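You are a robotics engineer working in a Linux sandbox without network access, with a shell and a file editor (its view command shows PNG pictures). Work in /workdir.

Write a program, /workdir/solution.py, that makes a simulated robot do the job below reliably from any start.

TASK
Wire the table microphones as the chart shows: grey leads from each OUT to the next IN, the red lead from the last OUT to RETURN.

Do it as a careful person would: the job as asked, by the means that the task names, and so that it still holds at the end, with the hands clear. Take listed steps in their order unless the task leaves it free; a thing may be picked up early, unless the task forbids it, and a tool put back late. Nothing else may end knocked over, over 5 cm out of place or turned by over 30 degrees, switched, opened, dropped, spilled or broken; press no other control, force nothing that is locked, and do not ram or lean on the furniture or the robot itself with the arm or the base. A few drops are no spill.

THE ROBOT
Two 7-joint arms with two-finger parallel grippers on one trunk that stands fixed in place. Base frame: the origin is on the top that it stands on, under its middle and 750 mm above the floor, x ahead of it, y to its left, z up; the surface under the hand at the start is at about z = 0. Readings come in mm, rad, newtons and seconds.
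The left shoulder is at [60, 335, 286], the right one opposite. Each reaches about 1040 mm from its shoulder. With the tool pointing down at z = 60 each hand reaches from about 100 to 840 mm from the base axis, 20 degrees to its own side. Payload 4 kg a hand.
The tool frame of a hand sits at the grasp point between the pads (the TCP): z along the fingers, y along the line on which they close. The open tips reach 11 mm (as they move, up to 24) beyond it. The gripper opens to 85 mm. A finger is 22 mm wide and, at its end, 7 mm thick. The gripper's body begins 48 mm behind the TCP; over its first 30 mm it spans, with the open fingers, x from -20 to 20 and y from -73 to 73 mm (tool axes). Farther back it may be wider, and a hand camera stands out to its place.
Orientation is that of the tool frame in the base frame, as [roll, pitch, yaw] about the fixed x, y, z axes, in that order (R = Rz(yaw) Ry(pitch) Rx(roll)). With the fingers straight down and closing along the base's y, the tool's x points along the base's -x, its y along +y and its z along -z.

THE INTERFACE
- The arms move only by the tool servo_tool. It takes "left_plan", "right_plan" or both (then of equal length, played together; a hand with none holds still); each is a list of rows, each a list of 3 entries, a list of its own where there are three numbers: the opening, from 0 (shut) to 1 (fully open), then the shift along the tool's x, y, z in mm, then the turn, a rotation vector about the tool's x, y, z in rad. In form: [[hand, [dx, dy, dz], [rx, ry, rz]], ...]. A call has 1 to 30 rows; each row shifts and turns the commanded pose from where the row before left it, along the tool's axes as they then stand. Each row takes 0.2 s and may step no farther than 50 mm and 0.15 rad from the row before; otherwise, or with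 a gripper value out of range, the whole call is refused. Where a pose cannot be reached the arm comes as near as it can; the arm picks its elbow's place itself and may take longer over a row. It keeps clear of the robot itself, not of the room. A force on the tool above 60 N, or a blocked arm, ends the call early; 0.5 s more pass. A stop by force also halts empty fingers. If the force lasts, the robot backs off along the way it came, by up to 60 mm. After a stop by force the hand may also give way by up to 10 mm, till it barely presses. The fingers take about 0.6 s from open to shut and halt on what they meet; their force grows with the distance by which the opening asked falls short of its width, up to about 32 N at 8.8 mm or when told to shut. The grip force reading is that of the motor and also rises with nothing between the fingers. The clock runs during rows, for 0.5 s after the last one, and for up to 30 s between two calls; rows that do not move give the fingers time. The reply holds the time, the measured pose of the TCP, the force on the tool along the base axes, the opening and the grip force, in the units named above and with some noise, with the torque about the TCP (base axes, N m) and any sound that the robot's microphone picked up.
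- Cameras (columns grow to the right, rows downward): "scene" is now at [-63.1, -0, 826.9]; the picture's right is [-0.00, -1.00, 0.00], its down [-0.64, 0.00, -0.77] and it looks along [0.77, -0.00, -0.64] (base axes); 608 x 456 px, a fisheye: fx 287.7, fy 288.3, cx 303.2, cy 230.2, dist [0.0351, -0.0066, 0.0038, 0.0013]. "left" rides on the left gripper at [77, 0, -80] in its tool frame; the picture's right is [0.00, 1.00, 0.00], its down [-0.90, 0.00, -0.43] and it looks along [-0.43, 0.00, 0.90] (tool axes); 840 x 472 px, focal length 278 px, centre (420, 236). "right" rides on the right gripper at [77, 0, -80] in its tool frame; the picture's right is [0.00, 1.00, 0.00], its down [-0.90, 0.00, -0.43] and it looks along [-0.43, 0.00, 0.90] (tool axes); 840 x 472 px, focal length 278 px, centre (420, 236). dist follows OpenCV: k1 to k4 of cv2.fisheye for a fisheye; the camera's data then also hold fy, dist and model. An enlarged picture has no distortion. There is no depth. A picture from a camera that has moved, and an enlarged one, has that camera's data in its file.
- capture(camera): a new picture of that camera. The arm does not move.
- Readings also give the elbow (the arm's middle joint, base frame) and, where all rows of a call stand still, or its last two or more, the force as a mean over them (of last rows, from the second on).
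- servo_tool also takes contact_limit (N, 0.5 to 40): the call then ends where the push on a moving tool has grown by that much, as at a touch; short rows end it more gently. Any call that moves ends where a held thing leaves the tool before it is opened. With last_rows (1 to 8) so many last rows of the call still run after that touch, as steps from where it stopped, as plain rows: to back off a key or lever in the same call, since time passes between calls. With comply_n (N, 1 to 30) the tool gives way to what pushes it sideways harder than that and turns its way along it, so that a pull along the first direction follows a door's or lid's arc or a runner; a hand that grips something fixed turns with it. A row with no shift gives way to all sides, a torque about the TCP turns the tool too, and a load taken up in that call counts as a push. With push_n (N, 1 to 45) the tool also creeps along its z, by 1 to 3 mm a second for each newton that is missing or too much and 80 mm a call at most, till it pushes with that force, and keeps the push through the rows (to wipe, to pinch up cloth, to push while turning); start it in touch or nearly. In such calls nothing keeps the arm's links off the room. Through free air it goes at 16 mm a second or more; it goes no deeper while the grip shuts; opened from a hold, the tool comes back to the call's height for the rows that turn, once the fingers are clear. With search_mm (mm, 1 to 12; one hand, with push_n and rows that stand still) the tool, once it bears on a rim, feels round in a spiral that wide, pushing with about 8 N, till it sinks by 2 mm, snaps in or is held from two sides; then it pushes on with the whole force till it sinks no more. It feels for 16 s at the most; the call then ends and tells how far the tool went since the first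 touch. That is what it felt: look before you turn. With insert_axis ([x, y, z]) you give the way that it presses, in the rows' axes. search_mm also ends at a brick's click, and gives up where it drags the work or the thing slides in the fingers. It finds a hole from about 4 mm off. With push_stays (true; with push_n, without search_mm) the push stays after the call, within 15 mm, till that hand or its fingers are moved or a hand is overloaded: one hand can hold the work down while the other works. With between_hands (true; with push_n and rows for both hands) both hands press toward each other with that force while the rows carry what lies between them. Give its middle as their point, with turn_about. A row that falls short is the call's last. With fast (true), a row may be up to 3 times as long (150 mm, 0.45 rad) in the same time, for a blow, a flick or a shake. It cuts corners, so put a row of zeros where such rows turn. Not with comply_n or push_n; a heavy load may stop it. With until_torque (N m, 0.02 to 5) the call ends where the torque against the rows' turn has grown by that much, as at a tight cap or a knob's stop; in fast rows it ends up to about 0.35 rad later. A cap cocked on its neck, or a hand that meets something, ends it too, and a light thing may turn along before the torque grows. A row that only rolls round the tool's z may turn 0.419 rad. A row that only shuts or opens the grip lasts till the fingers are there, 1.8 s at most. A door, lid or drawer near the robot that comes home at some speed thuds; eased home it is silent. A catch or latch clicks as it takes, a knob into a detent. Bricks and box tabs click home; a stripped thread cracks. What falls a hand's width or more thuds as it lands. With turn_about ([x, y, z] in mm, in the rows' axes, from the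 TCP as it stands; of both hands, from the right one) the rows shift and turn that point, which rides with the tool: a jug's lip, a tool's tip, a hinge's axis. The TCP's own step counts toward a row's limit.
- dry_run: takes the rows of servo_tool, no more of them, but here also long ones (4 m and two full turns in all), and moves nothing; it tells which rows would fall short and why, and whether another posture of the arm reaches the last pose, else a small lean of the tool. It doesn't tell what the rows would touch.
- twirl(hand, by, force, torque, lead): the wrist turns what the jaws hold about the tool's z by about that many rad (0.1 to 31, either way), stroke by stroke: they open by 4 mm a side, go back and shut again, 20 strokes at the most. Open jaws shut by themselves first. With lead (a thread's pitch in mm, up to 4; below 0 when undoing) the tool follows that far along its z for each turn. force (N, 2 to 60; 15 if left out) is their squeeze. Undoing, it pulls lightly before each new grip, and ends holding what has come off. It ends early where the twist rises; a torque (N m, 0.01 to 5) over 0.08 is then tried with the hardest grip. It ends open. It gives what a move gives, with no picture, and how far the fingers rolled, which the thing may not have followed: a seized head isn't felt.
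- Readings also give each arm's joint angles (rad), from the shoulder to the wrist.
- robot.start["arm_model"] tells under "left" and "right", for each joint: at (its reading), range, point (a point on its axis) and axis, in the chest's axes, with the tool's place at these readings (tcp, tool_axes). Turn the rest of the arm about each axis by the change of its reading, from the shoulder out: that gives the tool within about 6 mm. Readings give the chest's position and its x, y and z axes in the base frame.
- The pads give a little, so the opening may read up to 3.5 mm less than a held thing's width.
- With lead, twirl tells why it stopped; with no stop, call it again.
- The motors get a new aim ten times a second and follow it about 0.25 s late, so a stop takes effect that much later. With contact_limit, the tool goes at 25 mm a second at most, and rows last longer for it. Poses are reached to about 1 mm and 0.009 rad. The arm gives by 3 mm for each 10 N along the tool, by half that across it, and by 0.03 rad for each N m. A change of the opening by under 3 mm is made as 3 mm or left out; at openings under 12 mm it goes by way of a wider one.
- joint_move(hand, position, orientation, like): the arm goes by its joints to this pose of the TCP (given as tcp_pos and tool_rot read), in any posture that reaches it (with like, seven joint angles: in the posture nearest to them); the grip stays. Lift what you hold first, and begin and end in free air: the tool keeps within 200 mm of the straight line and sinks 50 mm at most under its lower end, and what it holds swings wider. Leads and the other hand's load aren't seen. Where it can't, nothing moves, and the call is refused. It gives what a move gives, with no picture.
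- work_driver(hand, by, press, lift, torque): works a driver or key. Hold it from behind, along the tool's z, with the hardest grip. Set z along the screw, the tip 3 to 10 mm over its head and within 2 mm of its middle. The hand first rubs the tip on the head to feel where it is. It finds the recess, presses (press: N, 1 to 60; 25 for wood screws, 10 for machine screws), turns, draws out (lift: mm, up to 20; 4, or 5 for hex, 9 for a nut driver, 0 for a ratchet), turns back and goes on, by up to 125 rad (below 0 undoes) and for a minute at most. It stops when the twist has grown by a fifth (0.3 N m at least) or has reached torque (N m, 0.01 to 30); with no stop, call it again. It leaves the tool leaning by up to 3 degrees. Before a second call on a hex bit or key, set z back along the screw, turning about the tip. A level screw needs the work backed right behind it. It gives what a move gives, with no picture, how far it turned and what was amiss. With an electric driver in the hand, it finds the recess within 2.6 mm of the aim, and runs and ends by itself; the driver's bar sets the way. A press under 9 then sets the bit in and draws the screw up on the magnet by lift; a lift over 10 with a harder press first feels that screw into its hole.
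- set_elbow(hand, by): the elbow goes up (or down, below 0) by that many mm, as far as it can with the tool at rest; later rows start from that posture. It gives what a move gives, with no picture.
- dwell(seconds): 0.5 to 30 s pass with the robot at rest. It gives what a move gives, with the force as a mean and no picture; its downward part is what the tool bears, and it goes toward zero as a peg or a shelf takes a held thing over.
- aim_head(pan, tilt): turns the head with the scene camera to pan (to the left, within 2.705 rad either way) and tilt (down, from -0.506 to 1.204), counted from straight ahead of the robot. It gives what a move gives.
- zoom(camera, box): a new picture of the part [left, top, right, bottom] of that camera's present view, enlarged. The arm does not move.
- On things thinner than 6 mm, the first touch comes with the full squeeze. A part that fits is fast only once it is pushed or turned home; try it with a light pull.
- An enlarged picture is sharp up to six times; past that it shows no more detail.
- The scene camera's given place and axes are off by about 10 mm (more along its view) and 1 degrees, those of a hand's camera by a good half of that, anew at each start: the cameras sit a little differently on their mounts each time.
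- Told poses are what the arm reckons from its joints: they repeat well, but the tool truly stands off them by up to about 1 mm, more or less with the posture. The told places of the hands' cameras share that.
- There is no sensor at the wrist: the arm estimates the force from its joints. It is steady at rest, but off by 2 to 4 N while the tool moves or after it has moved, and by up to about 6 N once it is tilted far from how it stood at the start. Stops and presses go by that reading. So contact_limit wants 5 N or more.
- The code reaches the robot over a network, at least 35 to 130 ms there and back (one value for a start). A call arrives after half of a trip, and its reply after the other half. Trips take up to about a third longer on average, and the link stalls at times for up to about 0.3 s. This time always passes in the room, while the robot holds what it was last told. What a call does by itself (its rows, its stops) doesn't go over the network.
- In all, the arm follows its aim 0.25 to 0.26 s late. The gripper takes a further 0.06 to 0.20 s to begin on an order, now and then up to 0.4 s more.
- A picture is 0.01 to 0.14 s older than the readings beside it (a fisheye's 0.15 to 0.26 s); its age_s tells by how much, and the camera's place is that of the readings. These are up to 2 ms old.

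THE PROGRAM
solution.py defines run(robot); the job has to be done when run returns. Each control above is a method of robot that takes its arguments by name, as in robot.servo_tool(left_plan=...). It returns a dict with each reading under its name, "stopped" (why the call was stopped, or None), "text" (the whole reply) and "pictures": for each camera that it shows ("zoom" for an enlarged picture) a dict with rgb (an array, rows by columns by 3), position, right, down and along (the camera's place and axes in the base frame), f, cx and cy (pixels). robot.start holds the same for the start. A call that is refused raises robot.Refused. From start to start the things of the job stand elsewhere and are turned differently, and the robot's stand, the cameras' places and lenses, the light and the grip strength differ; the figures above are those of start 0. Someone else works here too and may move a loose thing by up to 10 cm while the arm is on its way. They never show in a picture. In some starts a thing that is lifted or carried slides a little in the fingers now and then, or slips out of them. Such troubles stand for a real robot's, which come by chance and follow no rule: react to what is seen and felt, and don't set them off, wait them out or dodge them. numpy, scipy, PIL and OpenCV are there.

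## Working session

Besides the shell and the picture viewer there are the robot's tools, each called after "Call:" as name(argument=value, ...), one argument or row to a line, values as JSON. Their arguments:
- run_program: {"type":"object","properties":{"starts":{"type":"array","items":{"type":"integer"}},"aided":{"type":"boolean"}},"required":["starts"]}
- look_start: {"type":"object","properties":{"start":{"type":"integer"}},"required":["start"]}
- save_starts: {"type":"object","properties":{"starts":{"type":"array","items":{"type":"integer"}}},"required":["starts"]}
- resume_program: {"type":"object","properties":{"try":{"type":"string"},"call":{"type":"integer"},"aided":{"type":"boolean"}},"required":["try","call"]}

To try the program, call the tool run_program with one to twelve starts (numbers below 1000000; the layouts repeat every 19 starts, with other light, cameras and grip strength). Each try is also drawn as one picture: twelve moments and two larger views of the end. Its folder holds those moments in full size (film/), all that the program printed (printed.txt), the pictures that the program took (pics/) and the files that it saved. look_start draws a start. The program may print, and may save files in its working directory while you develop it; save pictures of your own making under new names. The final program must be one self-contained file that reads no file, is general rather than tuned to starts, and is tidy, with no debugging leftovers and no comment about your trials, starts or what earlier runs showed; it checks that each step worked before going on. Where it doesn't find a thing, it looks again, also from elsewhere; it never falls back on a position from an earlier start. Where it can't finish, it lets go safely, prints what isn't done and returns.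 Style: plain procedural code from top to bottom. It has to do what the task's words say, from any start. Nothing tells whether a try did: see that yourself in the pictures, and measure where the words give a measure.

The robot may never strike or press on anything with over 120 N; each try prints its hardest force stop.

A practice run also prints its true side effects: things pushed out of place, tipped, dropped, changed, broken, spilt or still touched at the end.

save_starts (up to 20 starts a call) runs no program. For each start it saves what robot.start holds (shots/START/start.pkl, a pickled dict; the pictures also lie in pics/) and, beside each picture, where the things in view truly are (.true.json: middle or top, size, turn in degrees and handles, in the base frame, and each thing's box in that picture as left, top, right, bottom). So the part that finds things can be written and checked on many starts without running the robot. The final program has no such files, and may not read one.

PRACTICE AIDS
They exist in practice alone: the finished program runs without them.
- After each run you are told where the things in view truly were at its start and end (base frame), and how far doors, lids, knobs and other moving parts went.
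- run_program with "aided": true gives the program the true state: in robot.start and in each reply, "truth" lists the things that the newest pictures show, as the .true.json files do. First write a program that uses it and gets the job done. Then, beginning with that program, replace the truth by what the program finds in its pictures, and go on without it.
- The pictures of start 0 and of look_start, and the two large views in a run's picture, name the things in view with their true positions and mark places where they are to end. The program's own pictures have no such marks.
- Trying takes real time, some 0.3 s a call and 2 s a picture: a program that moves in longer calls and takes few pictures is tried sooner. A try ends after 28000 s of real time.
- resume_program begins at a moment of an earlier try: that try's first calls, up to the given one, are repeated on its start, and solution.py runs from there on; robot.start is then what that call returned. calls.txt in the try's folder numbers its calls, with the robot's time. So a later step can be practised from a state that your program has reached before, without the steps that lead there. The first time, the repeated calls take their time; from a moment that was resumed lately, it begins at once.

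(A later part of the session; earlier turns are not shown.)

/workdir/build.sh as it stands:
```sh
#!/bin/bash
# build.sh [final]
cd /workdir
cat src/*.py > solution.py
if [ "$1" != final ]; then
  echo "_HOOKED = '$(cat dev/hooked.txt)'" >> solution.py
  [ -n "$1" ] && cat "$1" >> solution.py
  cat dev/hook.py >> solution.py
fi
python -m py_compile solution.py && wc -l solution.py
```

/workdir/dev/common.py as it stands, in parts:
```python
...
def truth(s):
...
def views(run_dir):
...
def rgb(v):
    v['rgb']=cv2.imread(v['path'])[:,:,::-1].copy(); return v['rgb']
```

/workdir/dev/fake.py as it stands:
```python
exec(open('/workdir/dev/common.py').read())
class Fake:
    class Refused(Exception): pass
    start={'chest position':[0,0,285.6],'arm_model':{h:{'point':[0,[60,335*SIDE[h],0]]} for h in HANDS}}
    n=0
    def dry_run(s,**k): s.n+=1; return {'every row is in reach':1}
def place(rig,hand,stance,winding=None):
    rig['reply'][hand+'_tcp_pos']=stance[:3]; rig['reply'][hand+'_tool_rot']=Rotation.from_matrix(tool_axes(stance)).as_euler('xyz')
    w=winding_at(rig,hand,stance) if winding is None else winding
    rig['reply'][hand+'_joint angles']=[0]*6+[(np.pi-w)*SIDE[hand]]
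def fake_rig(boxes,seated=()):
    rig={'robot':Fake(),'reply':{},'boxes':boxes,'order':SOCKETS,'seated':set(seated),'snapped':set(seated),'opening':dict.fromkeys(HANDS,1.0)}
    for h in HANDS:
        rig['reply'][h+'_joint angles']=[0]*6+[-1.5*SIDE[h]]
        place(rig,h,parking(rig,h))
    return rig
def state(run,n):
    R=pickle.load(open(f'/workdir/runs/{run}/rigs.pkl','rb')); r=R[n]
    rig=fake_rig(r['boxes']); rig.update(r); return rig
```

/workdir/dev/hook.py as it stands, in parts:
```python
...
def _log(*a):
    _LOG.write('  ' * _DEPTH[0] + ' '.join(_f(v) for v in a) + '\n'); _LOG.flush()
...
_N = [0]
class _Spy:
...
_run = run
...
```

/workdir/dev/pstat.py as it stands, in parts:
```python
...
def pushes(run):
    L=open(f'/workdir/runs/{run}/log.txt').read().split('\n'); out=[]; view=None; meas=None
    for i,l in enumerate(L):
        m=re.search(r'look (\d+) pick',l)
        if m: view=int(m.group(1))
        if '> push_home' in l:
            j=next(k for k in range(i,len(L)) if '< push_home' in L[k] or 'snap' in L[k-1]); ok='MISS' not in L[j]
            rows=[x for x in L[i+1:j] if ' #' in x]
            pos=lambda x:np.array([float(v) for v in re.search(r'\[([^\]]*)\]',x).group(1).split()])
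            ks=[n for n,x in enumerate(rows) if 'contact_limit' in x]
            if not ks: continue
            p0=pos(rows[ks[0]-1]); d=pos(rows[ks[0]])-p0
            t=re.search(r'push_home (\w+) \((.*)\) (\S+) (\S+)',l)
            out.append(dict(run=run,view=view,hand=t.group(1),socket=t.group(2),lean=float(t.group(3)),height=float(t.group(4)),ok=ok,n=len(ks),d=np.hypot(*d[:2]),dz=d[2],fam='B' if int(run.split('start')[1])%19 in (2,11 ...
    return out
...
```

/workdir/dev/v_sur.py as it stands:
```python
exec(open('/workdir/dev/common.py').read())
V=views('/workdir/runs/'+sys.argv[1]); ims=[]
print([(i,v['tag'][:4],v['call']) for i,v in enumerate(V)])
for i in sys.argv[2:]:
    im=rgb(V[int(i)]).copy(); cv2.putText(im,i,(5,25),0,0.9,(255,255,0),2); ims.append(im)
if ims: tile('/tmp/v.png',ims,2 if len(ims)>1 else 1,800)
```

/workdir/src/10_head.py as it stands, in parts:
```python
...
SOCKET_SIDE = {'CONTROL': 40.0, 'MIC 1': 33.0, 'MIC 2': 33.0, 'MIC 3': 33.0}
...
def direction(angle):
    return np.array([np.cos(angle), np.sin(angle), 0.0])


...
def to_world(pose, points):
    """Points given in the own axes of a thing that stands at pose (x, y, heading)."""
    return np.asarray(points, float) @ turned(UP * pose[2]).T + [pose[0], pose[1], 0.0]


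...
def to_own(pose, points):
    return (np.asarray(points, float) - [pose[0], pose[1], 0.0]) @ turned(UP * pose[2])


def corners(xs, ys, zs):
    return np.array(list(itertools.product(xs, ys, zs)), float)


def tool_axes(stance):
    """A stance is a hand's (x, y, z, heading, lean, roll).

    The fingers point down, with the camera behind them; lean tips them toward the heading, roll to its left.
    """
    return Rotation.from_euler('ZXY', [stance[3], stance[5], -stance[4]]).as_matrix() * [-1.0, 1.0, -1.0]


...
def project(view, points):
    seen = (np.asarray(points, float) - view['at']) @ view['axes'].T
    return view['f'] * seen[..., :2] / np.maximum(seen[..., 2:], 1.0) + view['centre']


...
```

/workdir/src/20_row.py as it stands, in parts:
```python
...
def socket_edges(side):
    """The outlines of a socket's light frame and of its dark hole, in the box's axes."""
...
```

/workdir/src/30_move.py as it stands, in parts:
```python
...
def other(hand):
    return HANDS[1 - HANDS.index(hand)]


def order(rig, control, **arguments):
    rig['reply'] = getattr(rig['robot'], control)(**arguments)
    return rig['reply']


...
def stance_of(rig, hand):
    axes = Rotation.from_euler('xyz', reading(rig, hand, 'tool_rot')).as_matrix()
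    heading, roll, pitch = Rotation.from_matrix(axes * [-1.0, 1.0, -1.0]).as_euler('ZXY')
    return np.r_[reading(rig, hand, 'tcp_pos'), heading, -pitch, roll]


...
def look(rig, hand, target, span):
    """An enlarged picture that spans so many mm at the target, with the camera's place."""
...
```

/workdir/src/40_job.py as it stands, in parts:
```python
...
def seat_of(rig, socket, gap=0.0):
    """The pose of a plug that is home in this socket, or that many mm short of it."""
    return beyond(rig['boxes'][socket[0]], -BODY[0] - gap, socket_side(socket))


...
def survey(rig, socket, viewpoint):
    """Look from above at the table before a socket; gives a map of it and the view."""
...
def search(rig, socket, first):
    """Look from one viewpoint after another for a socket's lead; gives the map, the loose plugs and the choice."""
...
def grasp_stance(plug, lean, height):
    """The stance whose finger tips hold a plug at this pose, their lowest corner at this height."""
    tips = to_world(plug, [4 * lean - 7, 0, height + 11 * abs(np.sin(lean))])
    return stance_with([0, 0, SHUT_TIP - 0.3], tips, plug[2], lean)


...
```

```bash
cd /workdir && cat dev/ih_fit.py dev/ih_view.py; cat dev/common.py | head -50
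```

```text
exec(open('/workdir/dev/common.py').read())
D=pickle.load(open('/workdir/dev/ih.pkl','rb'))
import time
def side_view(shift, pitch, outline):
    """Where points (ahead, up) of a plug's side outline are when it lies on the table with this shift and pitch."""
    turn = np.exp(1j * pitch)[:, None]
    lowest = (np.array([13 - 6.5j, -13 - 6.5j, 25 - 4j, -24 - 2.5j]) * turn).imag.min(1)
    return outline * turn + (shift - 1j * lowest)[:, None]
E3=np.array([float(a) for a in sys.argv[1].split(',')])
def fit_grip(view):
    shift, pitch, _ = corners(np.arange(-13, 5, 0.15), np.arange(-0.5, 0.3, 0.015), [0]).T
    marks = side_view(shift, pitch, np.array([25 + 4j, E3[0] + E3[1]*1j, E3[2] + E3[3]*1j]))
    colours = log_colours(view)
    steps = []
    for mark, across in zip(marks.T, (np.arange(-4.5, 4.6), np.arange(-4.5, 4.6), np.array([-6, -5.5, -5, 5, 5.5, 6]))):
        pixels = project(view, np.stack(np.broadcast_arrays(mark.real[:, None], across, mark.imag[:, None]), -1))
        steps.append(np.mean(sample(colours, pixels - [0, 2]) - sample(colours, pixels + [0, 2]), 1))
    tip, front, rear = steps[0].mean(1), np.linalg.norm(steps[1], axis=1), np.linalg.norm(steps[2], axis=1)
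    score = np.tanh(tip / 0.12) + np.tanh(front / 0.4) + 0.5 * np.tanh(rear / 0.2)
    k = np.argmax(score)
    return shift[k], pitch[k], score[k], tip[k], front[k], rear[k], marks[k]
R=[]
for v in D:
    rgb(v); r=fit_grip(v); v['fit']=r; R.append(r[:6]); del v['rgb']
R=np.array(R); ok=np.array([v['ok'] for v in D])
print('ok  median',np.median(R[ok],0),'\n p10',np.percentile(R[ok],10,0),'\n p90',np.percentile(R[ok],90,0))
sel=[v for v in D if not v['ok'] or abs(v['fit'][1]-np.median(R[ok,1]))>0.1 or v['fit'][2]<1.2]
print(len(sel))
ims=[]
for v in sel[:40]:
    im=np.uint8(255*(rgb(v)/255.)**0.6)
    for m,c in zip(v['fit'][6],((255,0,255),(0,255,0),(0,255,255))):
        for s in (1,-1):
            p=project(v,[[m.real,s*6,m.imag],[m.real,s*11,m.imag]]); cv2.line(im,tuple(np.int32(p[0])),tuple(np.int32(p[1])),c,2)
    im=im[:420,320:520].copy(); col=(255,255,0) if v['ok'] else (255,60,60)
    cv2.putText(im,v['name'],(3,390),0,0.7,col,2); cv2.putText(im,'%.1f %.2f %.1f'%v['fit'][:3],(3,414),0,0.7,col,2); ims.append(im)
tile('/tmp/v.png',ims,10,170)
exec(open('/workdir/dev/common.py').read())
D=pickle.load(open('/workdir/dev/ih.pkl','rb'))
sel=D[::9][:24]
ims=[]
for v in sel:
    im=np.uint8(255*(rgb(v)/255.)**0.6)
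    for (x,z,w),c in (((25,4,6),(255,0,255)),((13,6.5,7),(0,255,0)),((-13,6.5,7),(255,255,0)),((-13,-6.5,7),(0,255,255)),((-24,0,3),(255,255,255))):
        for s in (1,-1):
            p=project(v,[[x,s*w,z+6.5],[x,s*(w+4),z+6.5]]); cv2.line(im,tuple(np.int32(p[0])),tuple(np.int32(p[1])),c,1)
    im=im[:400,310:530].copy(); cv2.putText(im,'%s %.2f %.1f'%(v['name'],v['lean'],v['height']),(3,392),0,0.6,(255,255,0) if v['ok'] else (255,0,0),2); ims.append(im)
tile('/tmp/v.png',ims,8)
import json,glob,pickle,cv2,numpy as np,sys
np.set_printoptions(precision=2,suppress=True,linewidth=200)
for f in sorted(glob.glob('/workdir/src/*.py')): exec(compile(open(f).read(),f,'exec'))
def load(p):
    d=json.load(open(p[:-4]+'.json'))
    return dict(at=np.array(d['position']),axes=np.array([d['right'],d['down'],d['along']]),f=d['f'],centre=np.array([d['cx'],d['cy']])-.5,rgb=cv2.imread(p)[:,:,::-1].copy())
def truth(s):
    seen={}
    for c in ['scene','left','right']:
        for t in json.load(open(f'/workdir/shots/{s%19}/pics/000_{c}.true.json'))['things']:
            seen[(t['name'],tuple(t['centre']))]=t
    boxes={};plugs=[]
    for t in seen.values():
        if 'yaw' not in t: continue
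        h=np.radians(t['yaw']+90)
        for n,k in zip(BOXES,('contr','yellow','green','blue')):
            if t['name'].startswith(k): boxes[n]=np.r_[(np.array(t['centre'])-(65 if k=='contr' else 82.5)*direction(h))[:2],wrap(h)]
        if 'plug' in t['name']: plugs.append((t['name'].split()[0],np.r_[t['centre'][:2],wrap(h)]))
    return boxes,plugs
def tile(name,ims,c,w=None):
    if w: ims=[cv2.resize(i,(w,int(i.shape[0]*w/i.shape[1])),interpolation=cv2.INTER_AREA) for i in ims]
    H=max(i.shape[0] for i in ims);W=max(i.shape[1] for i in ims)
    ims=[np.pad(i if i.ndim==3 else np.dstack([i]*3),((0,H-i.shape[0]),(0,W-i.shape[1]),(0,0))) for i in ims]
    while len(ims)%c: ims.append(np.zeros_like(ims[0]))
    cv2.imwrite(name,np.vstack([np.hstack(ims[i:i+c]) for i in range(0,len(ims),c)])[:,:,::-1])
def views(run_dir):
    V=pickle.load(open(run_dir+'/views.pkl','rb'))
    P=sorted(glob.glob(run_dir+'/pics/*_zoom.png'),key=lambda p:int(p.split('/')[-1].split('_')[0]))
    J=[json.load(open(p[:-4]+'.json')) for p in P]
    k=0
    for v in V:
        while not(abs(J[k]['f']-v['f'])<0.6 and abs(J[k]['cx']-.5-v['centre'][0])<0.6 and abs(J[k]['cy']-.5-v['centre'][1])<0.6): k+=1
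        v['path']=P[k]; k+=1
    return V
def rgb(v):
    v['rgb']=cv2.imread(v['path'])[:,:,::-1].copy(); return v['rgb']
```

```bash
cd /workdir && sed -n 60,100p dev/hook.py; sed -n 70,76p runs/037_start97/calls.txt | cut -c1-300; grep -n -A4 "> hold_down" runs/037_start97/log.txt | cut -c1-170 | sed -n 6,18p
```

```text
                for h in HANDS:
                    if h + '_plan' in k or k.get('hand') == h:
                        g = lambda q: np.array(r[h + '_' + q], float)
                        _log('#%d' % _N[0], h[0].upper(), len(k.get(h + '_plan', [])), *[f'{a}={b}' for a, b in k.items() if 'plan' not in a], g('tcp_pos'), 'F', g('contact_force').round(), 'w', g('grip_width'), 'el', g('elbow').round(), 'q', g('joint angles')[[0, 6]], (r['stopped'] or '').replace('the force on the tool changed by as much as was asked','LIMIT').split(';')[0][:150], r.get('heard') or '', *[l[:200] for l in r['text'].split('\n') if not l.startswith(('left_', 'right_', 'left joints', 'right joints', 'time', 'chest', 'head', 'stopped', 'heard'))])
            return r
        return f
_RIGS = {}
_serve = serve
def serve(rig, *a):
    import copy
    _RIGS[_N[0]] = copy.deepcopy({k: v for k, v in rig.items() if k not in ('robot', 'reply')})
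    _pk.dump(_RIGS, open('rigs.pkl', 'wb'))
    _log('STATE at call', _N[0])
    return _serve(rig, *a)
if 'RESUME' in globals():
    _N[0] = RESUME[0]
    def locate_row(rig):
        rig.update(RESUME[1]); return rig['boxes']
_run = run
def run(robot):
    t = _tm.time()
    _run(_Spy(robot))
    print('real', round(_tm.time() - t), 'cpu', round(_tm.process_time()))
70 122.2 s servo_tool
71 123.2 s servo_tool
72 126.2 s servo_tool
73 127.3 s servo_tool
74 129.8 s servo_tool
75 130.8 s servo_tool
76 133.4 s servo_tool
--
152:  > hold_down left [435.9 -87.5 91.66 4.71 0.35 0]
153-    #61 L 10 contact_limit=6 [436.2 -88.4 91.9] F [1 1 2] w [0] el [286 180 607] q [0.61 -1.98] stopped in row 10 (left hand): LIMIT 
154-    #62 L 5 push_n=36 push_stays=True [437.4 -90.7 91.7] F [-8 18 33] w [0] el [285 175 606] q [0.62 -1.99]  
155-  > measure_box right MIC 2
156-    look 7 measure_box call 63
--
240:  > hold_down right [488 -102.7 91.02 5.74 0.2 0]
241-    #100 R 10 contact_limit=6 [488 -102.5 91.8] F [-1 0 1] w [0] el [382 -335 557] q [0.01 1.14] stopped in row 10 (right hand): LIMIT 
242-    #101 R 5 push_n=36 push_stays=True [488.3 -102.5 91.5] F [-13 -5 35] w [0] el [383 -336 556] q [0.01 1.15]  
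243-  > measure_box left MIC 2
244-    look 11 measure_box call 102
--
```

```bash
cd /workdir && python - <<'EOF'
s=open('dev/hook.py').read()
s=s.replace("""            return r
        return f
_RIGS""","""                        if k.get('contact_limit', 0) >= 20 or 'OTHER' in globals():
                            o = other(h); _log('      other', np.array(r[o + '_tcp_pos']), 'F', np.array(r[o + '_contact_force']).round())
            return r
        return f
_RIGS""")
s=s.replace("""    _log('STATE at call', _N[0])
""","""    _log('STATE at call', _N[0])
    if 'LIMIT' in globals() and len(_RIGS) > LIMIT:
        a[0] and survey(rig, a[0], 0); raise _Done()
""").replace("_RIGS = {}\n","_RIGS = {}\nclass _Done(Exception): pass\n").replace("    _run(_Spy(robot))\n","    try: _run(_Spy(robot))\n    except _Done: pass\n")
open('dev/hook.py','w').write(s)
EOF
grep -n "STATE" -A1 runs/037_start97/log.txt | grep -v "^--" | cut -c1-60 | head -8 | tr '\n' ' '; echo; grep -n "STATE" -A1 runs/037_start112/log.txt | grep -v "^--" | cut -c1-60 | head -10 | tr '\n' ' '; cat dev/mkresume.py
```

```text
36:STATE at call 17 37-> serve (MIC 3,IN) 1 0 107:STATE at call 47 108-> serve (MIC 2,OUT) 1 0 190:STATE at call 84 191-> serve (MIC 2,OUT) 2 1 267:STATE at call 114 268-> serve (MIC 2,IN) 1 0 
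38:STATE at call 17 39-> serve (MIC 3,IN) 1 0 114:STATE at call 45 115-> serve (MIC 2,OUT) 1 0 189:STATE at call 77 190-> serve (MIC 2,IN) 1 0 275:STATE at call 116 276-> serve (MIC 2,IN) 2 1 355:STATE at call 151 356-> serve (MIC 1,OUT) 1 0 import sys,pickle,numpy as np
R=pickle.load(open(sys.argv[1]+'/rigs.pkl','rb')); n=int(sys.argv[2])
open('/workdir/dev/resume.py','w').write('import pickle\nRESUME = (%d, pickle.loads(%r))\n'%(n,pickle.dumps(R[n],2)))
```

```bash
cd /workdir && cat > dev/diag.py <<'EOF'
LIMIT = 1
OTHER = 1
_push = push_home
def push_home(rig, hand, socket, lean, height):
    def inhand():
        st = stance_of(rig, hand)
        look(rig, hand, st[:3] + tool_axes(st) @ [0, 0, 20], 110)
        look(rig, other(hand), to_world(seat_of(rig, socket), [0, 0, 30]), 260)
    inhand()
    try: _push(rig, hand, socket, lean, height)
    finally: inhand()
EOF
python dev/mkresume.py runs/037_start112 77 && cat dev/diag.py >> dev/resume.py && ./build.sh dev/resume.py
```

```text
1476 solution.py
```

Call:
resume_program(
  try="037_start112",
  call=77,
)

```text
start 112: the program ran to its end; ended at 210 s after 55 calls; force stops 0; side effects: none; picture: runs/038_start112/film.png
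truly, at the start (base frame, mm): short grey lead middle [257.0, 156.0, 3.0]; grey plug middle [340.0, 188.0, 7.0], turned -99.0 degrees; grey plug middle [326.0, 99.0, 7.0], turned -99.0 degrees; short grey lead middle [244.0, -58.0, 3.0]; grey plug middle [297.0, 15.0, 7.0], turned -66.0 degrees; grey plug middle [333.0, -68.0, 7.0], turned -66.0 degrees; short grey lead middle [199.0, -203.0, 3.0]; grey plug middle [264.0, -142.0, 7.0], turned -77.0 degrees; grey plug middle [284.0, -230.0, 7.0], turned -77.0 degrees; long red lead middle [181.0, -66.0, 2.0]; red plug middle [317.0, 243.0, 7.0], turned -93.0 degrees; red plug middle [288.0, -386.0, 7.0], turned -93.0 degrees; control unit middle [455.0, 223.0, 39.0], turned -88.0 degrees; green table microphone middle [488.0, -147.0, 126.0], turned -90.0 degrees; yellow table microphone middle [484.0, 23.0, 126.0], turned -92.0 degrees; blue table microphone middle [474.0, -297.0, 126.0], turned -87.0 degrees
truly, at the end (base frame, mm): short grey lead middle [257.0, 156.0, 3.0]; grey plug middle [340.0, 188.0, 7.0], turned -99.0 degrees; grey plug middle [326.0, 99.0, 7.0], turned -99.0 degrees; short grey lead middle [247.0, -60.0, 3.0]; grey plug middle [300.0, 13.0, 7.0], turned -62.0 degrees; grey plug middle [335.0, -68.0, 7.0], turned -66.0 degrees; short grey lead middle [316.0, -227.0, 20.0]; grey plug middle [407.0, -188.0, 30.0], turned -85.0 degrees; grey plug middle [378.0, -268.0, 30.0], turned -87.0 degrees; long red lead middle [181.0, -66.0, 2.0]; red plug middle [317.0, 243.0, 7.0], turned -93.0 degrees; red plug middle [288.0, -386.0, 7.0], turned -93.0 degrees; blue table microphone middle [474.0, -297.0, 126.0], turned -87.0 degrees; control unit middle [455.0, 223.0, 39.0], turned -88.0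 degrees; grooved post middle [430.0, 515.0, 114.0], turned 90.0 degrees; green table microphone middle [498.0, -146.0, 126.0], turned -85.0 degrees
MIC 2 IN - the plug did not snap in
real 78 cpu 8
```

```bash
cd /workdir && awk '/> hold_down/{on=1} /MISS/{print; exit} on' runs/038_start112/log.txt | grep -vE "fit_box|find_plugs|is_covered" | sed -E 's/ el \[[^]]*\] q \[[^]]*\]//' | cut -c1-150; python dev/v_sur.py 038_start112 3 4 5 6 7 8 | cut -c1-300
```

```text
  > hold_down right [500.5 -93.29 89.3 5.5 0 0]
    #94 R 10 contact_limit=6 [500.7 -94.1 90.1] F [-1 -0 -1] w [0] stopped in row 10 (right hand): LIMIT 
          other [343.2 -147.6 80.1] F [1 1 -0]
    #95 R 5 push_n=36 push_stays=True [500.7 -93.8 89.9] F [-12 -8 36] w [0]  
          other [343.1 -147.6 80.3] F [1 1 -0]
  > measure_box left MIC 2
    look 2 measure_box call 96
  #97 L 6 [324.8 -75.7 86.6] F [-0 0 0] w [25.3]  
        other [500.8 -93.8 89.9] F [-11 -8 36]
  > pick_plug grey [336 -71.69 0.35]
    look 3 pick_plug call 98
    #99 L 2 [323.1 -72.4 45.2] F [-1 0 2] w [25.3]  
          other [500.8 -93.7 89.9] F [-11 -7 36]
    #100 L 5 contact_limit=8 [322.9 -73 26.7] F [1 1 1] w [25.3]  
          other [500.8 -93.7 89.9] F [-10 -8 36]
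    #101 L 2 [323.1 -73.2 27] F [0 0 2] w [14.8]  
          other [500.9 -93.7 89.9] F [-10 -8 36]
  < pick_plug ([333.7 -68.4 0.39],1.99)
  #102 L 12 [349.7 -114.9 50.6] F [0 2 1] w [14.8]  
        other [501 -93.6 89.9] F [-10 -7 36]
  > push_home left (MIC 2,IN) 0.25 1.99
    look 4 inhand call 103
    look 5 inhand call 104
    #105 L 5 [364.5 -115.6 49.4] F [-1 0 -0] w [14.8]  
          other [501 -93.6 89.9] F [-10 -8 36]
    #106 L 2 [364.1 -115.7 50.9] F [0 0 -0] w [14.8]  
          other [501 -93.4 89.9] F [-10 -8 36]
    #107 L 2 [363.6 -115.6 50.2] F [-0 1 0] w [14.8]  
          other [501 -93.4 89.9] F [-10 -8 36]
    #108 L 27 contact_limit=20 [371.1 -119.6 50.7] F [-0 2 -1] w [14.8] stopped in row 16 (left hand): LIMIT 
          other [501.5 -93.5 89.9] F [-9 -8 36]
    #109 L 2 [369.5 -118.9 47.1] F [0 1 -0] w [14.8]  
          other [501.5 -93.5 89.9] F [-9 -7 36]
    #110 L 23 contact_limit=20 [376.1 -119.3 48] F [1 -1 0] w [14.8] stopped in row 13 (left hand): LIMIT 
          other [501.9 -93.4 89.9] F [-9 -7 36]
    #111 L 2 [374.2 -119.3 45] F [2 1 1] w [14.8]  
          other [501.9 -93.4 89.9] F [-9 -7 35]
    #112 L 19 contact_limit=20 [374.4 -119.3 45.2] F [1 1 -0] w [14.8] stopped in row 10 (left hand): LIMIT 
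          other [502 -93.4 89.9] F [-9 -7 36]
    #113 L 2 [375.8 -119.1 47.7] F [0 0 -1] w [14.8]  
          other [502 -93.3 89.9] F [-9 -7 36]
    #114 L 19 contact_limit=20 [376.6 -120.3 47.8] F [-1 0 1] w [14.8] stopped in row 9 (left hand): LIMIT 
          other [502.1 -93.4 89.9] F [-8 -7 35]
    #115 L 2 [377.7 -119.9 50.6] F [-1 -2 -0] w [14.8]  
          other [502.1 -93.3 89.9] F [-9 -7 35]
    #116 L 18 contact_limit=30 [380.9 -119.8 50.9] F [-1 -0 1] w [15.2] stopped in row 15 (left hand): LIMIT 
          other [502.3 -93.2 89.8] F [-8 -6 34]
    #117 L 17 contact_limit=30 [386.5 -121.9 51.2] F [-2 -1 0] w [15.2] stopped in row 17 (left hand): LIMIT 
          other [506 -92.5 89.8] F [-2 -5 36]
    look 6 inhand call 118
    look 7 inhand call 119
  < push_home MISS the plug did not snap in
[(0, 'surv', 85), (1, 'meas', 92), (2, 'meas', 96), (3, 'pick', 98), (4, 'inha', 103), (5, 'inha', 104), (6, 'inha', 118), (7, 'inha', 119), (8, 'surv', 130)]
```

View /tmp/v.png

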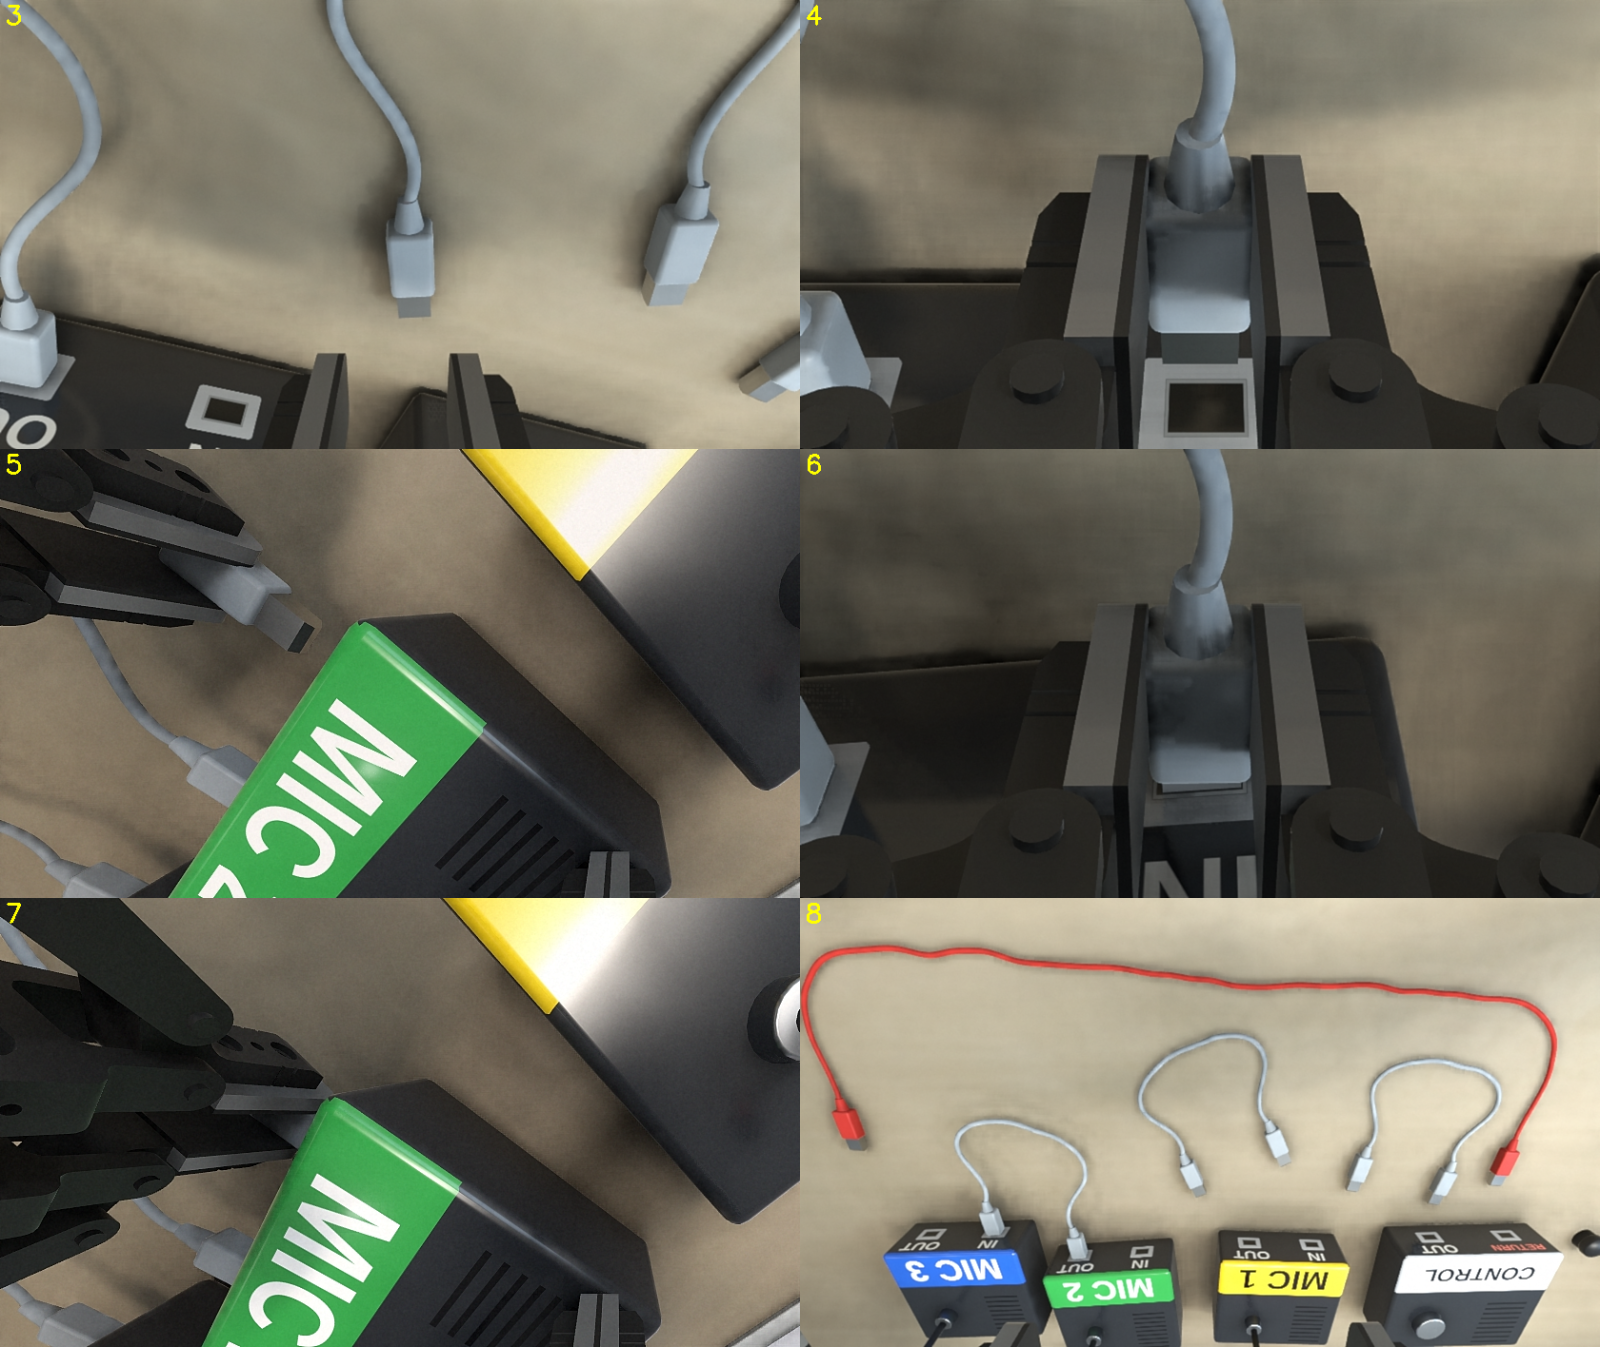

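```bash
cd /workdir && python - <<'EOF'
s=open('dev/pstat.py').read()
s=s.replace("        if m: view=int(m.group(1))\n","        if m: view=int(m.group(1))\n        m=re.search(r'< fit_box \\[(.*)\\]',l)\n        if m: meas=[float(v) for v in m.group(1).split()]\n")
s=s.replace("d=np.hypot(*d[:2]),","d=d[0]*np.cos(meas[2])+d[1]*np.sin(meas[2]),lat=d[1]*np.cos(meas[2])-d[0]*np.sin(meas[2]),bear=np.arctan2(p0[1]-(335 if t.group(1)=='left' else -335),p0[0]-60)-meas[2],reach=np.hypot(p0[1]-(335 if t.group(1)=='left' else -335),p0[0]-60),row=int((re.search(r'in row (\\d+)',rows[ks[0]]) or [0,27])[1]),F=[float(v) for v in re.search(r'F \\[([^\\]]*)',rows[ks[0]]).group(1).split()],head=meas[2],")
open('dev/pstat.py','w').write(s)
EOF
python - <<'EOF'
import sys,os; sys.path.insert(0,'dev')
from pstat import *
import cv2
P=[p for r in sorted(os.listdir('runs')) if r[:3] in ('031','033','035','036','037') for p in pushes(r)]
im=np.full((900,1500,3),255,np.uint8)
def plot(x0,y0,fx,fy,xr,yr,t):
    cv2.rectangle(im,(x0,y0),(x0+700,y0+400),(0,0,0)); cv2.putText(im,f'{t} x{xr} y{yr}',(x0+5,y0+18),0,0.6,(0,0,0),1)
    X=lambda v:int(x0+700*(v-xr[0])/(xr[1]-xr[0])); Y=lambda v:int(y0+400-400*(v-yr[0])/(yr[1]-yr[0]))
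    if yr[0]<0: cv2.line(im,(x0,Y(0)),(x0+700,Y(0)),(200,200,200))
    if xr[0]<0: cv2.line(im,(X(0),y0),(X(0),y0+400),(200,200,200))
    for p in P:
        c=(0,0,255) if not p['ok'] else (0,140,255) if p['n']>1 else (160,120,60)
        cv2.circle(im,(X(fx(p)),Y(fy(p))),4 if p['n']>1 else 2,c,-1 if p['fam']=='B' else 1)
w=lambda a:(a+np.pi)%(2*np.pi)-np.pi
plot(20,20,lambda p:w(p['bear']),lambda p:p['lat'],(-1.5,1.7),(-7,7),'lat vs bearing')
plot(760,20,lambda p:p['d'],lambda p:p['lat'],(0,32),(-7,7),'lat vs d')
plot(20,460,lambda p:p['d'],lambda p:p['row']*1.6,(0,32),(0,46),'commanded vs d')
plot(760,460,lambda p:w(p['bear']),lambda p:p['reach'],(-1.5,1.7),(200,800),'reach vs bearing')
cv2.imwrite('/tmp/v.png',im)
EOF
```

```text
(no output)
```

View /tmp/v.png

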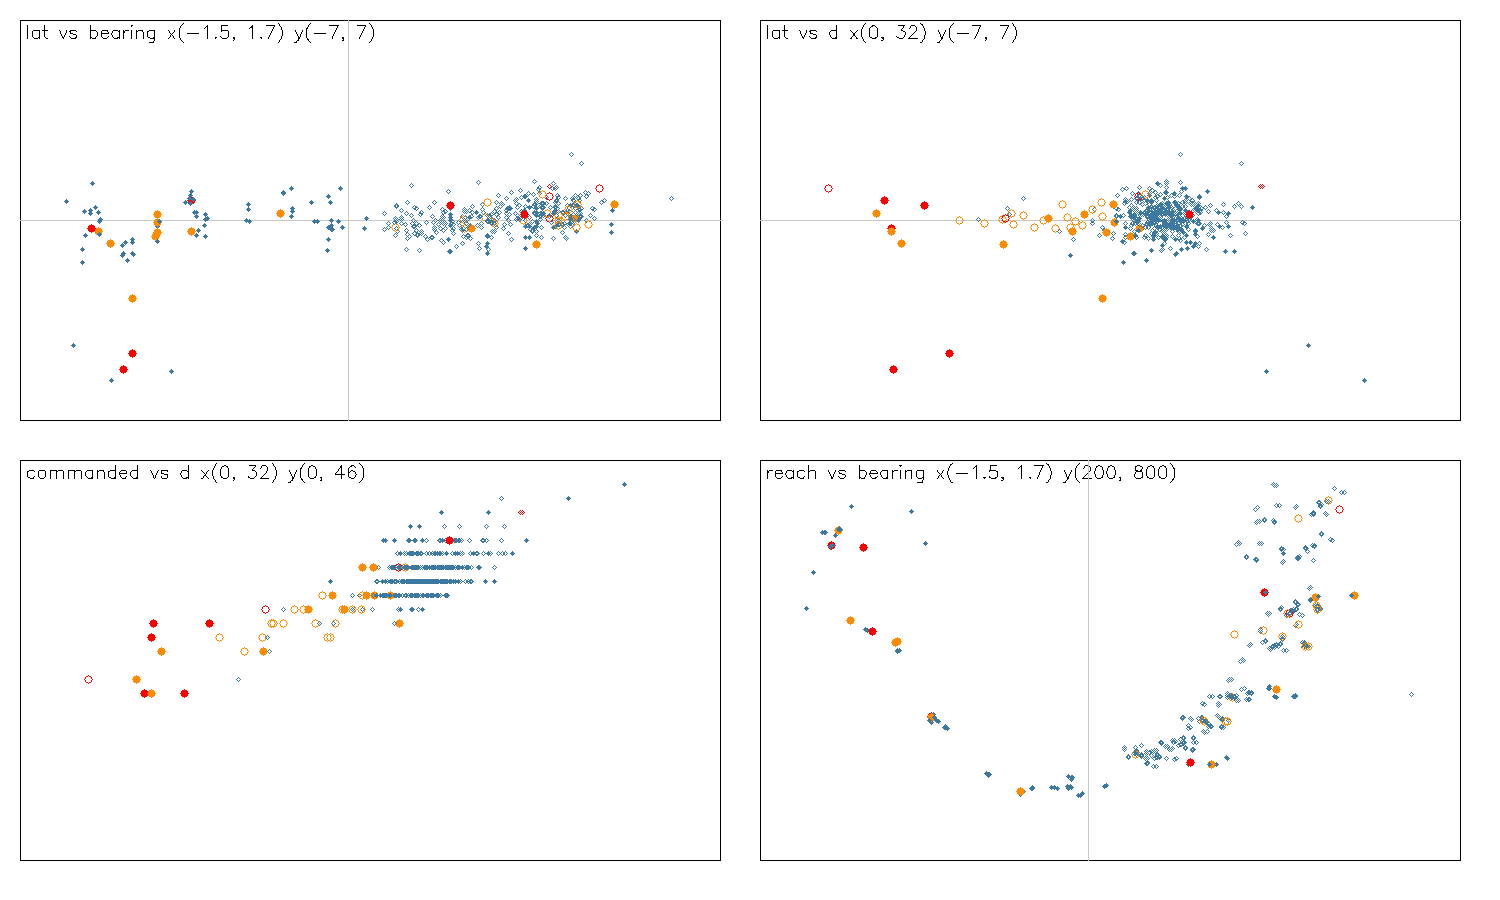

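```bash
cd /workdir && cat > dev/v_ih.py <<'EOF'
exec(open('/workdir/dev/fake.py').read())
V=views('/workdir/runs/'+sys.argv[1]); name,kind=sys.argv[2].split(','); ims=[]
print({k:v for k,v in truth(int(sys.argv[1].split('start')[1]))[0].items() if k==name})
for i in sys.argv[3:]:
    v=V[int(i)]; im=cv2.resize(np.uint8(255*(rgb(v)/255.)**0.7),None,fx=2,fy=2,interpolation=cv2.INTER_CUBIC)
    box=V[min(int(i)+1,len(V)-1)]['boxes'][name] if v['tag']=='measure_box' else v['boxes'][name]
    print(i,v['tag'],box,v['stance'])
    for side in (1,-1):
        for p in project(v,to_world(box,socket_edges(side*SOCKET_SIDE[name])[:,0])): cv2.circle(im,tuple(np.int32(np.round((p+.5)*2))),1,(255,0,255),-1)
    if v['held'] is not None:
        down=v['held'][1][1]; lean=down[4]; height=(down[:3]+tool_axes(down)@[0,0,23])[2]-11*abs(np.sin(lean))
        g=grasp_stance(np.zeros(3),lean,height); st=v['stance']
        pts=np.r_[corners([25],np.arange(-6,6.1,1.5),[10.5]),corners([13,-13],np.arange(-7.5,7.6,1.5),[13])]
        w=st[:3]+((pts-g[:3])@tool_axes(g))@tool_axes(st).T
        print('tip centre in box axes',to_own(box,w[4])-[0,0,4])
        for p in project(v,w): cv2.circle(im,tuple(np.int32(np.round((p+.5)*2))),2,(0,255,0),-1)
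        im=im[200:944,540:1140]
    else: im=im[100:844,200:1500]
    ims.append(im)
cv2.imwrite('/tmp/v.png',np.hstack(ims)[:,:,::-1])
EOF
python dev/v_ih.py 038_start112 "MIC 2,IN" 2 4
```

```text
{'MIC 2': array([ 405.5, -147. ,    0. ])}
2 measure_box [ 405.57 -148.21    0.01] [ 343.1  -147.6    80.3     0.      0.25   -0.  ]
4 inhand [ 405.57 -148.21    0.01] [ 349.7  -114.9    50.6     0.      0.25   -0.  ]
tip centre in box axes [-18.99  33.54  30.06]
```

View /tmp/v.png

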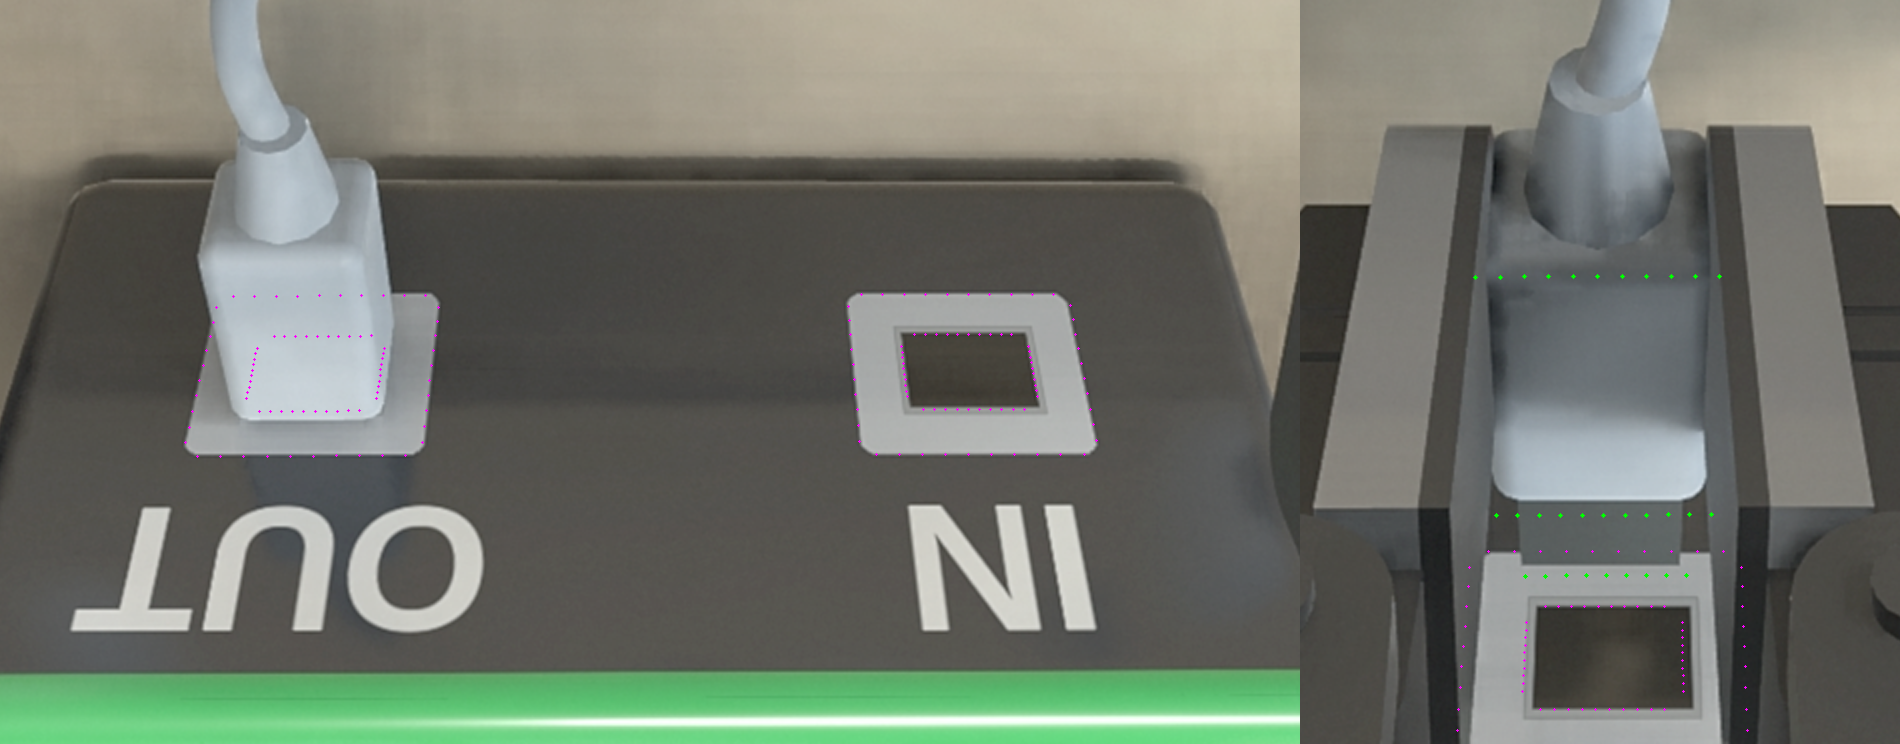

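```bash
cd /workdir && grep -l search_mm runs/*/solution.py dev/*.py | cut -d/ -f2 | tr '\n' ' '; echo; grep -h -B2 -A3 search_mm $(grep -l search_mm runs/*/solution.py | tail -1) | head -30; grep -h -i "search\|spiral\|felt\|rim" runs/00*/printed.txt runs/01*/printed.txt 2>/dev/null | cut -c1-300 | head
```

```text
(no output)
```

```bash
cd /workdir && cp src/40_job.py /tmp/40_job.bak && cat > dev/diag.py <<'EOF'
LIMIT = 1
OTHER = 1
_settle = settle
def settle(rig, hand, stance):
    _settle(rig, hand, stance)
    if stance[2] > 40:
        order(rig, 'servo_tool', **{hand + '_plan': [[0.0, [0, 0, 0], [0, 0, 0]]] * 5}, push_n=10, search_mm=3,
              insert_axis=(direction(stance[3]) @ tool_axes(stance)).tolist())
        _log(str(stance_of(rig, hand) - stance))
EOF
python dev/mkresume.py runs/037_start112 77 && cat dev/diag.py >> dev/resume.py && ./build.sh dev/resume.py
```

```text
1474 solution.py
```

Call:
resume_program(
  try="037_start112",
  call=77,
)

```text
start 112: the program ran to its end; ended at 207 s after 44 calls; force stops 0; side effects: none; picture: runs/039_start112/film.png
truly, at the start (base frame, mm): short grey lead middle [257.0, 156.0, 3.0]; grey plug middle [340.0, 188.0, 7.0], turned -99.0 degrees; grey plug middle [326.0, 99.0, 7.0], turned -99.0 degrees; short grey lead middle [244.0, -58.0, 3.0]; grey plug middle [297.0, 15.0, 7.0], turned -66.0 degrees; grey plug middle [333.0, -68.0, 7.0], turned -66.0 degrees; short grey lead middle [199.0, -203.0, 3.0]; grey plug middle [264.0, -142.0, 7.0], turned -77.0 degrees; grey plug middle [284.0, -230.0, 7.0], turned -77.0 degrees; long red lead middle [181.0, -66.0, 2.0]; red plug middle [317.0, 243.0, 7.0], turned -93.0 degrees; red plug middle [288.0, -386.0,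 7.0], turned -93.0 degrees; control unit middle [455.0, 223.0, 39.0], turned -88.0 degrees; green table microphone middle [488.0, -147.0, 126.0], turned -90.0 degrees; yellow table microphone middle [484.0, 23.0, 126.0], turned -92.0 degrees; blue table microphone middle [474.0, -297.0, 126.0], turned -87.0 degrees
truly, at the end (base frame, mm): short grey lead middle [257.0, 156.0, 3.0]; grey plug middle [340.0, 188.0, 7.0], turned -99.0 degrees; grey plug middle [326.0, 99.0, 7.0], turned -99.0 degrees; short grey lead middle [285.0, -88.0, 12.0]; grey plug middle [302.0, 12.0, 7.0], turned -41.0 degrees; grey plug middle [396.0, -119.0, 31.0], turned -89.0 degrees; short grey lead middle [313.0, -226.0, 20.0]; grey plug middle [401.0, -186.0, 30.0], turned -87.0 degrees; grey plug middle [378.0, -268.0, 30.0], turned -87.0 degrees; long red lead middle [181.0, -66.0, 2.0]; red plug middle [317.0, 243.0, 7.0], turned -93.0 degrees; red plug middle [288.0, -386.0, 7.0], turned -93.0 degrees; blue table microphone middle [474.0, -297.0, 126.0], turned -87.0 degrees; control unit middle [455.0, 223.0, 39.0], turned -88.0 degrees; grooved post middle [430.0, 515.0, 114.0], turned 90.0 degrees; green table microphone middle [493.0, -147.0, 126.0], turned -87.0 degrees
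real 65 cpu 8
```

```bash
cd /workdir && cat > dev/pl.sh <<'EOF'
awk '/> push_home/{on=1} /> clear_away|STATE/{on=0} on' runs/$1/log.txt | grep -v other | sed -E 's/ el \[[^]]*\] q \[[^]]*\]//; s/stopped in //; s/\((left|right) hand\): //; s/contact_limit/cl/' | cut -c1-${2:-330}
EOF
sh dev/pl.sh 039_start112
```

```text
  > push_home left (MIC 2,IN) 0.25 2.09
    #107 L 5 [363.5 -115.3 50.3] F [-1 1 1] w [15.2]  
    #108 L 5 push_n=10 search_mm=3 insert_axis=[-0.9689124217106447, 2.2449742896166716e-19, 0.24740395925452294] [380.7 -116.2 52.4] F [-7 1 -5] w [15.2]   the left tool went since the first touch: [7.8, -1.5, 2.1]
    [ 1.68694037e+01 -8.87492168e-01  1.80000000e+00  9.60756200e-03
 -3.99838338e-02 -1.23159904e-02]
    #109 L 27 cl=20 [385.9 -119.2 52.1] F [-1 1 -5] w [15.2] row 14 LIMIT snap
```

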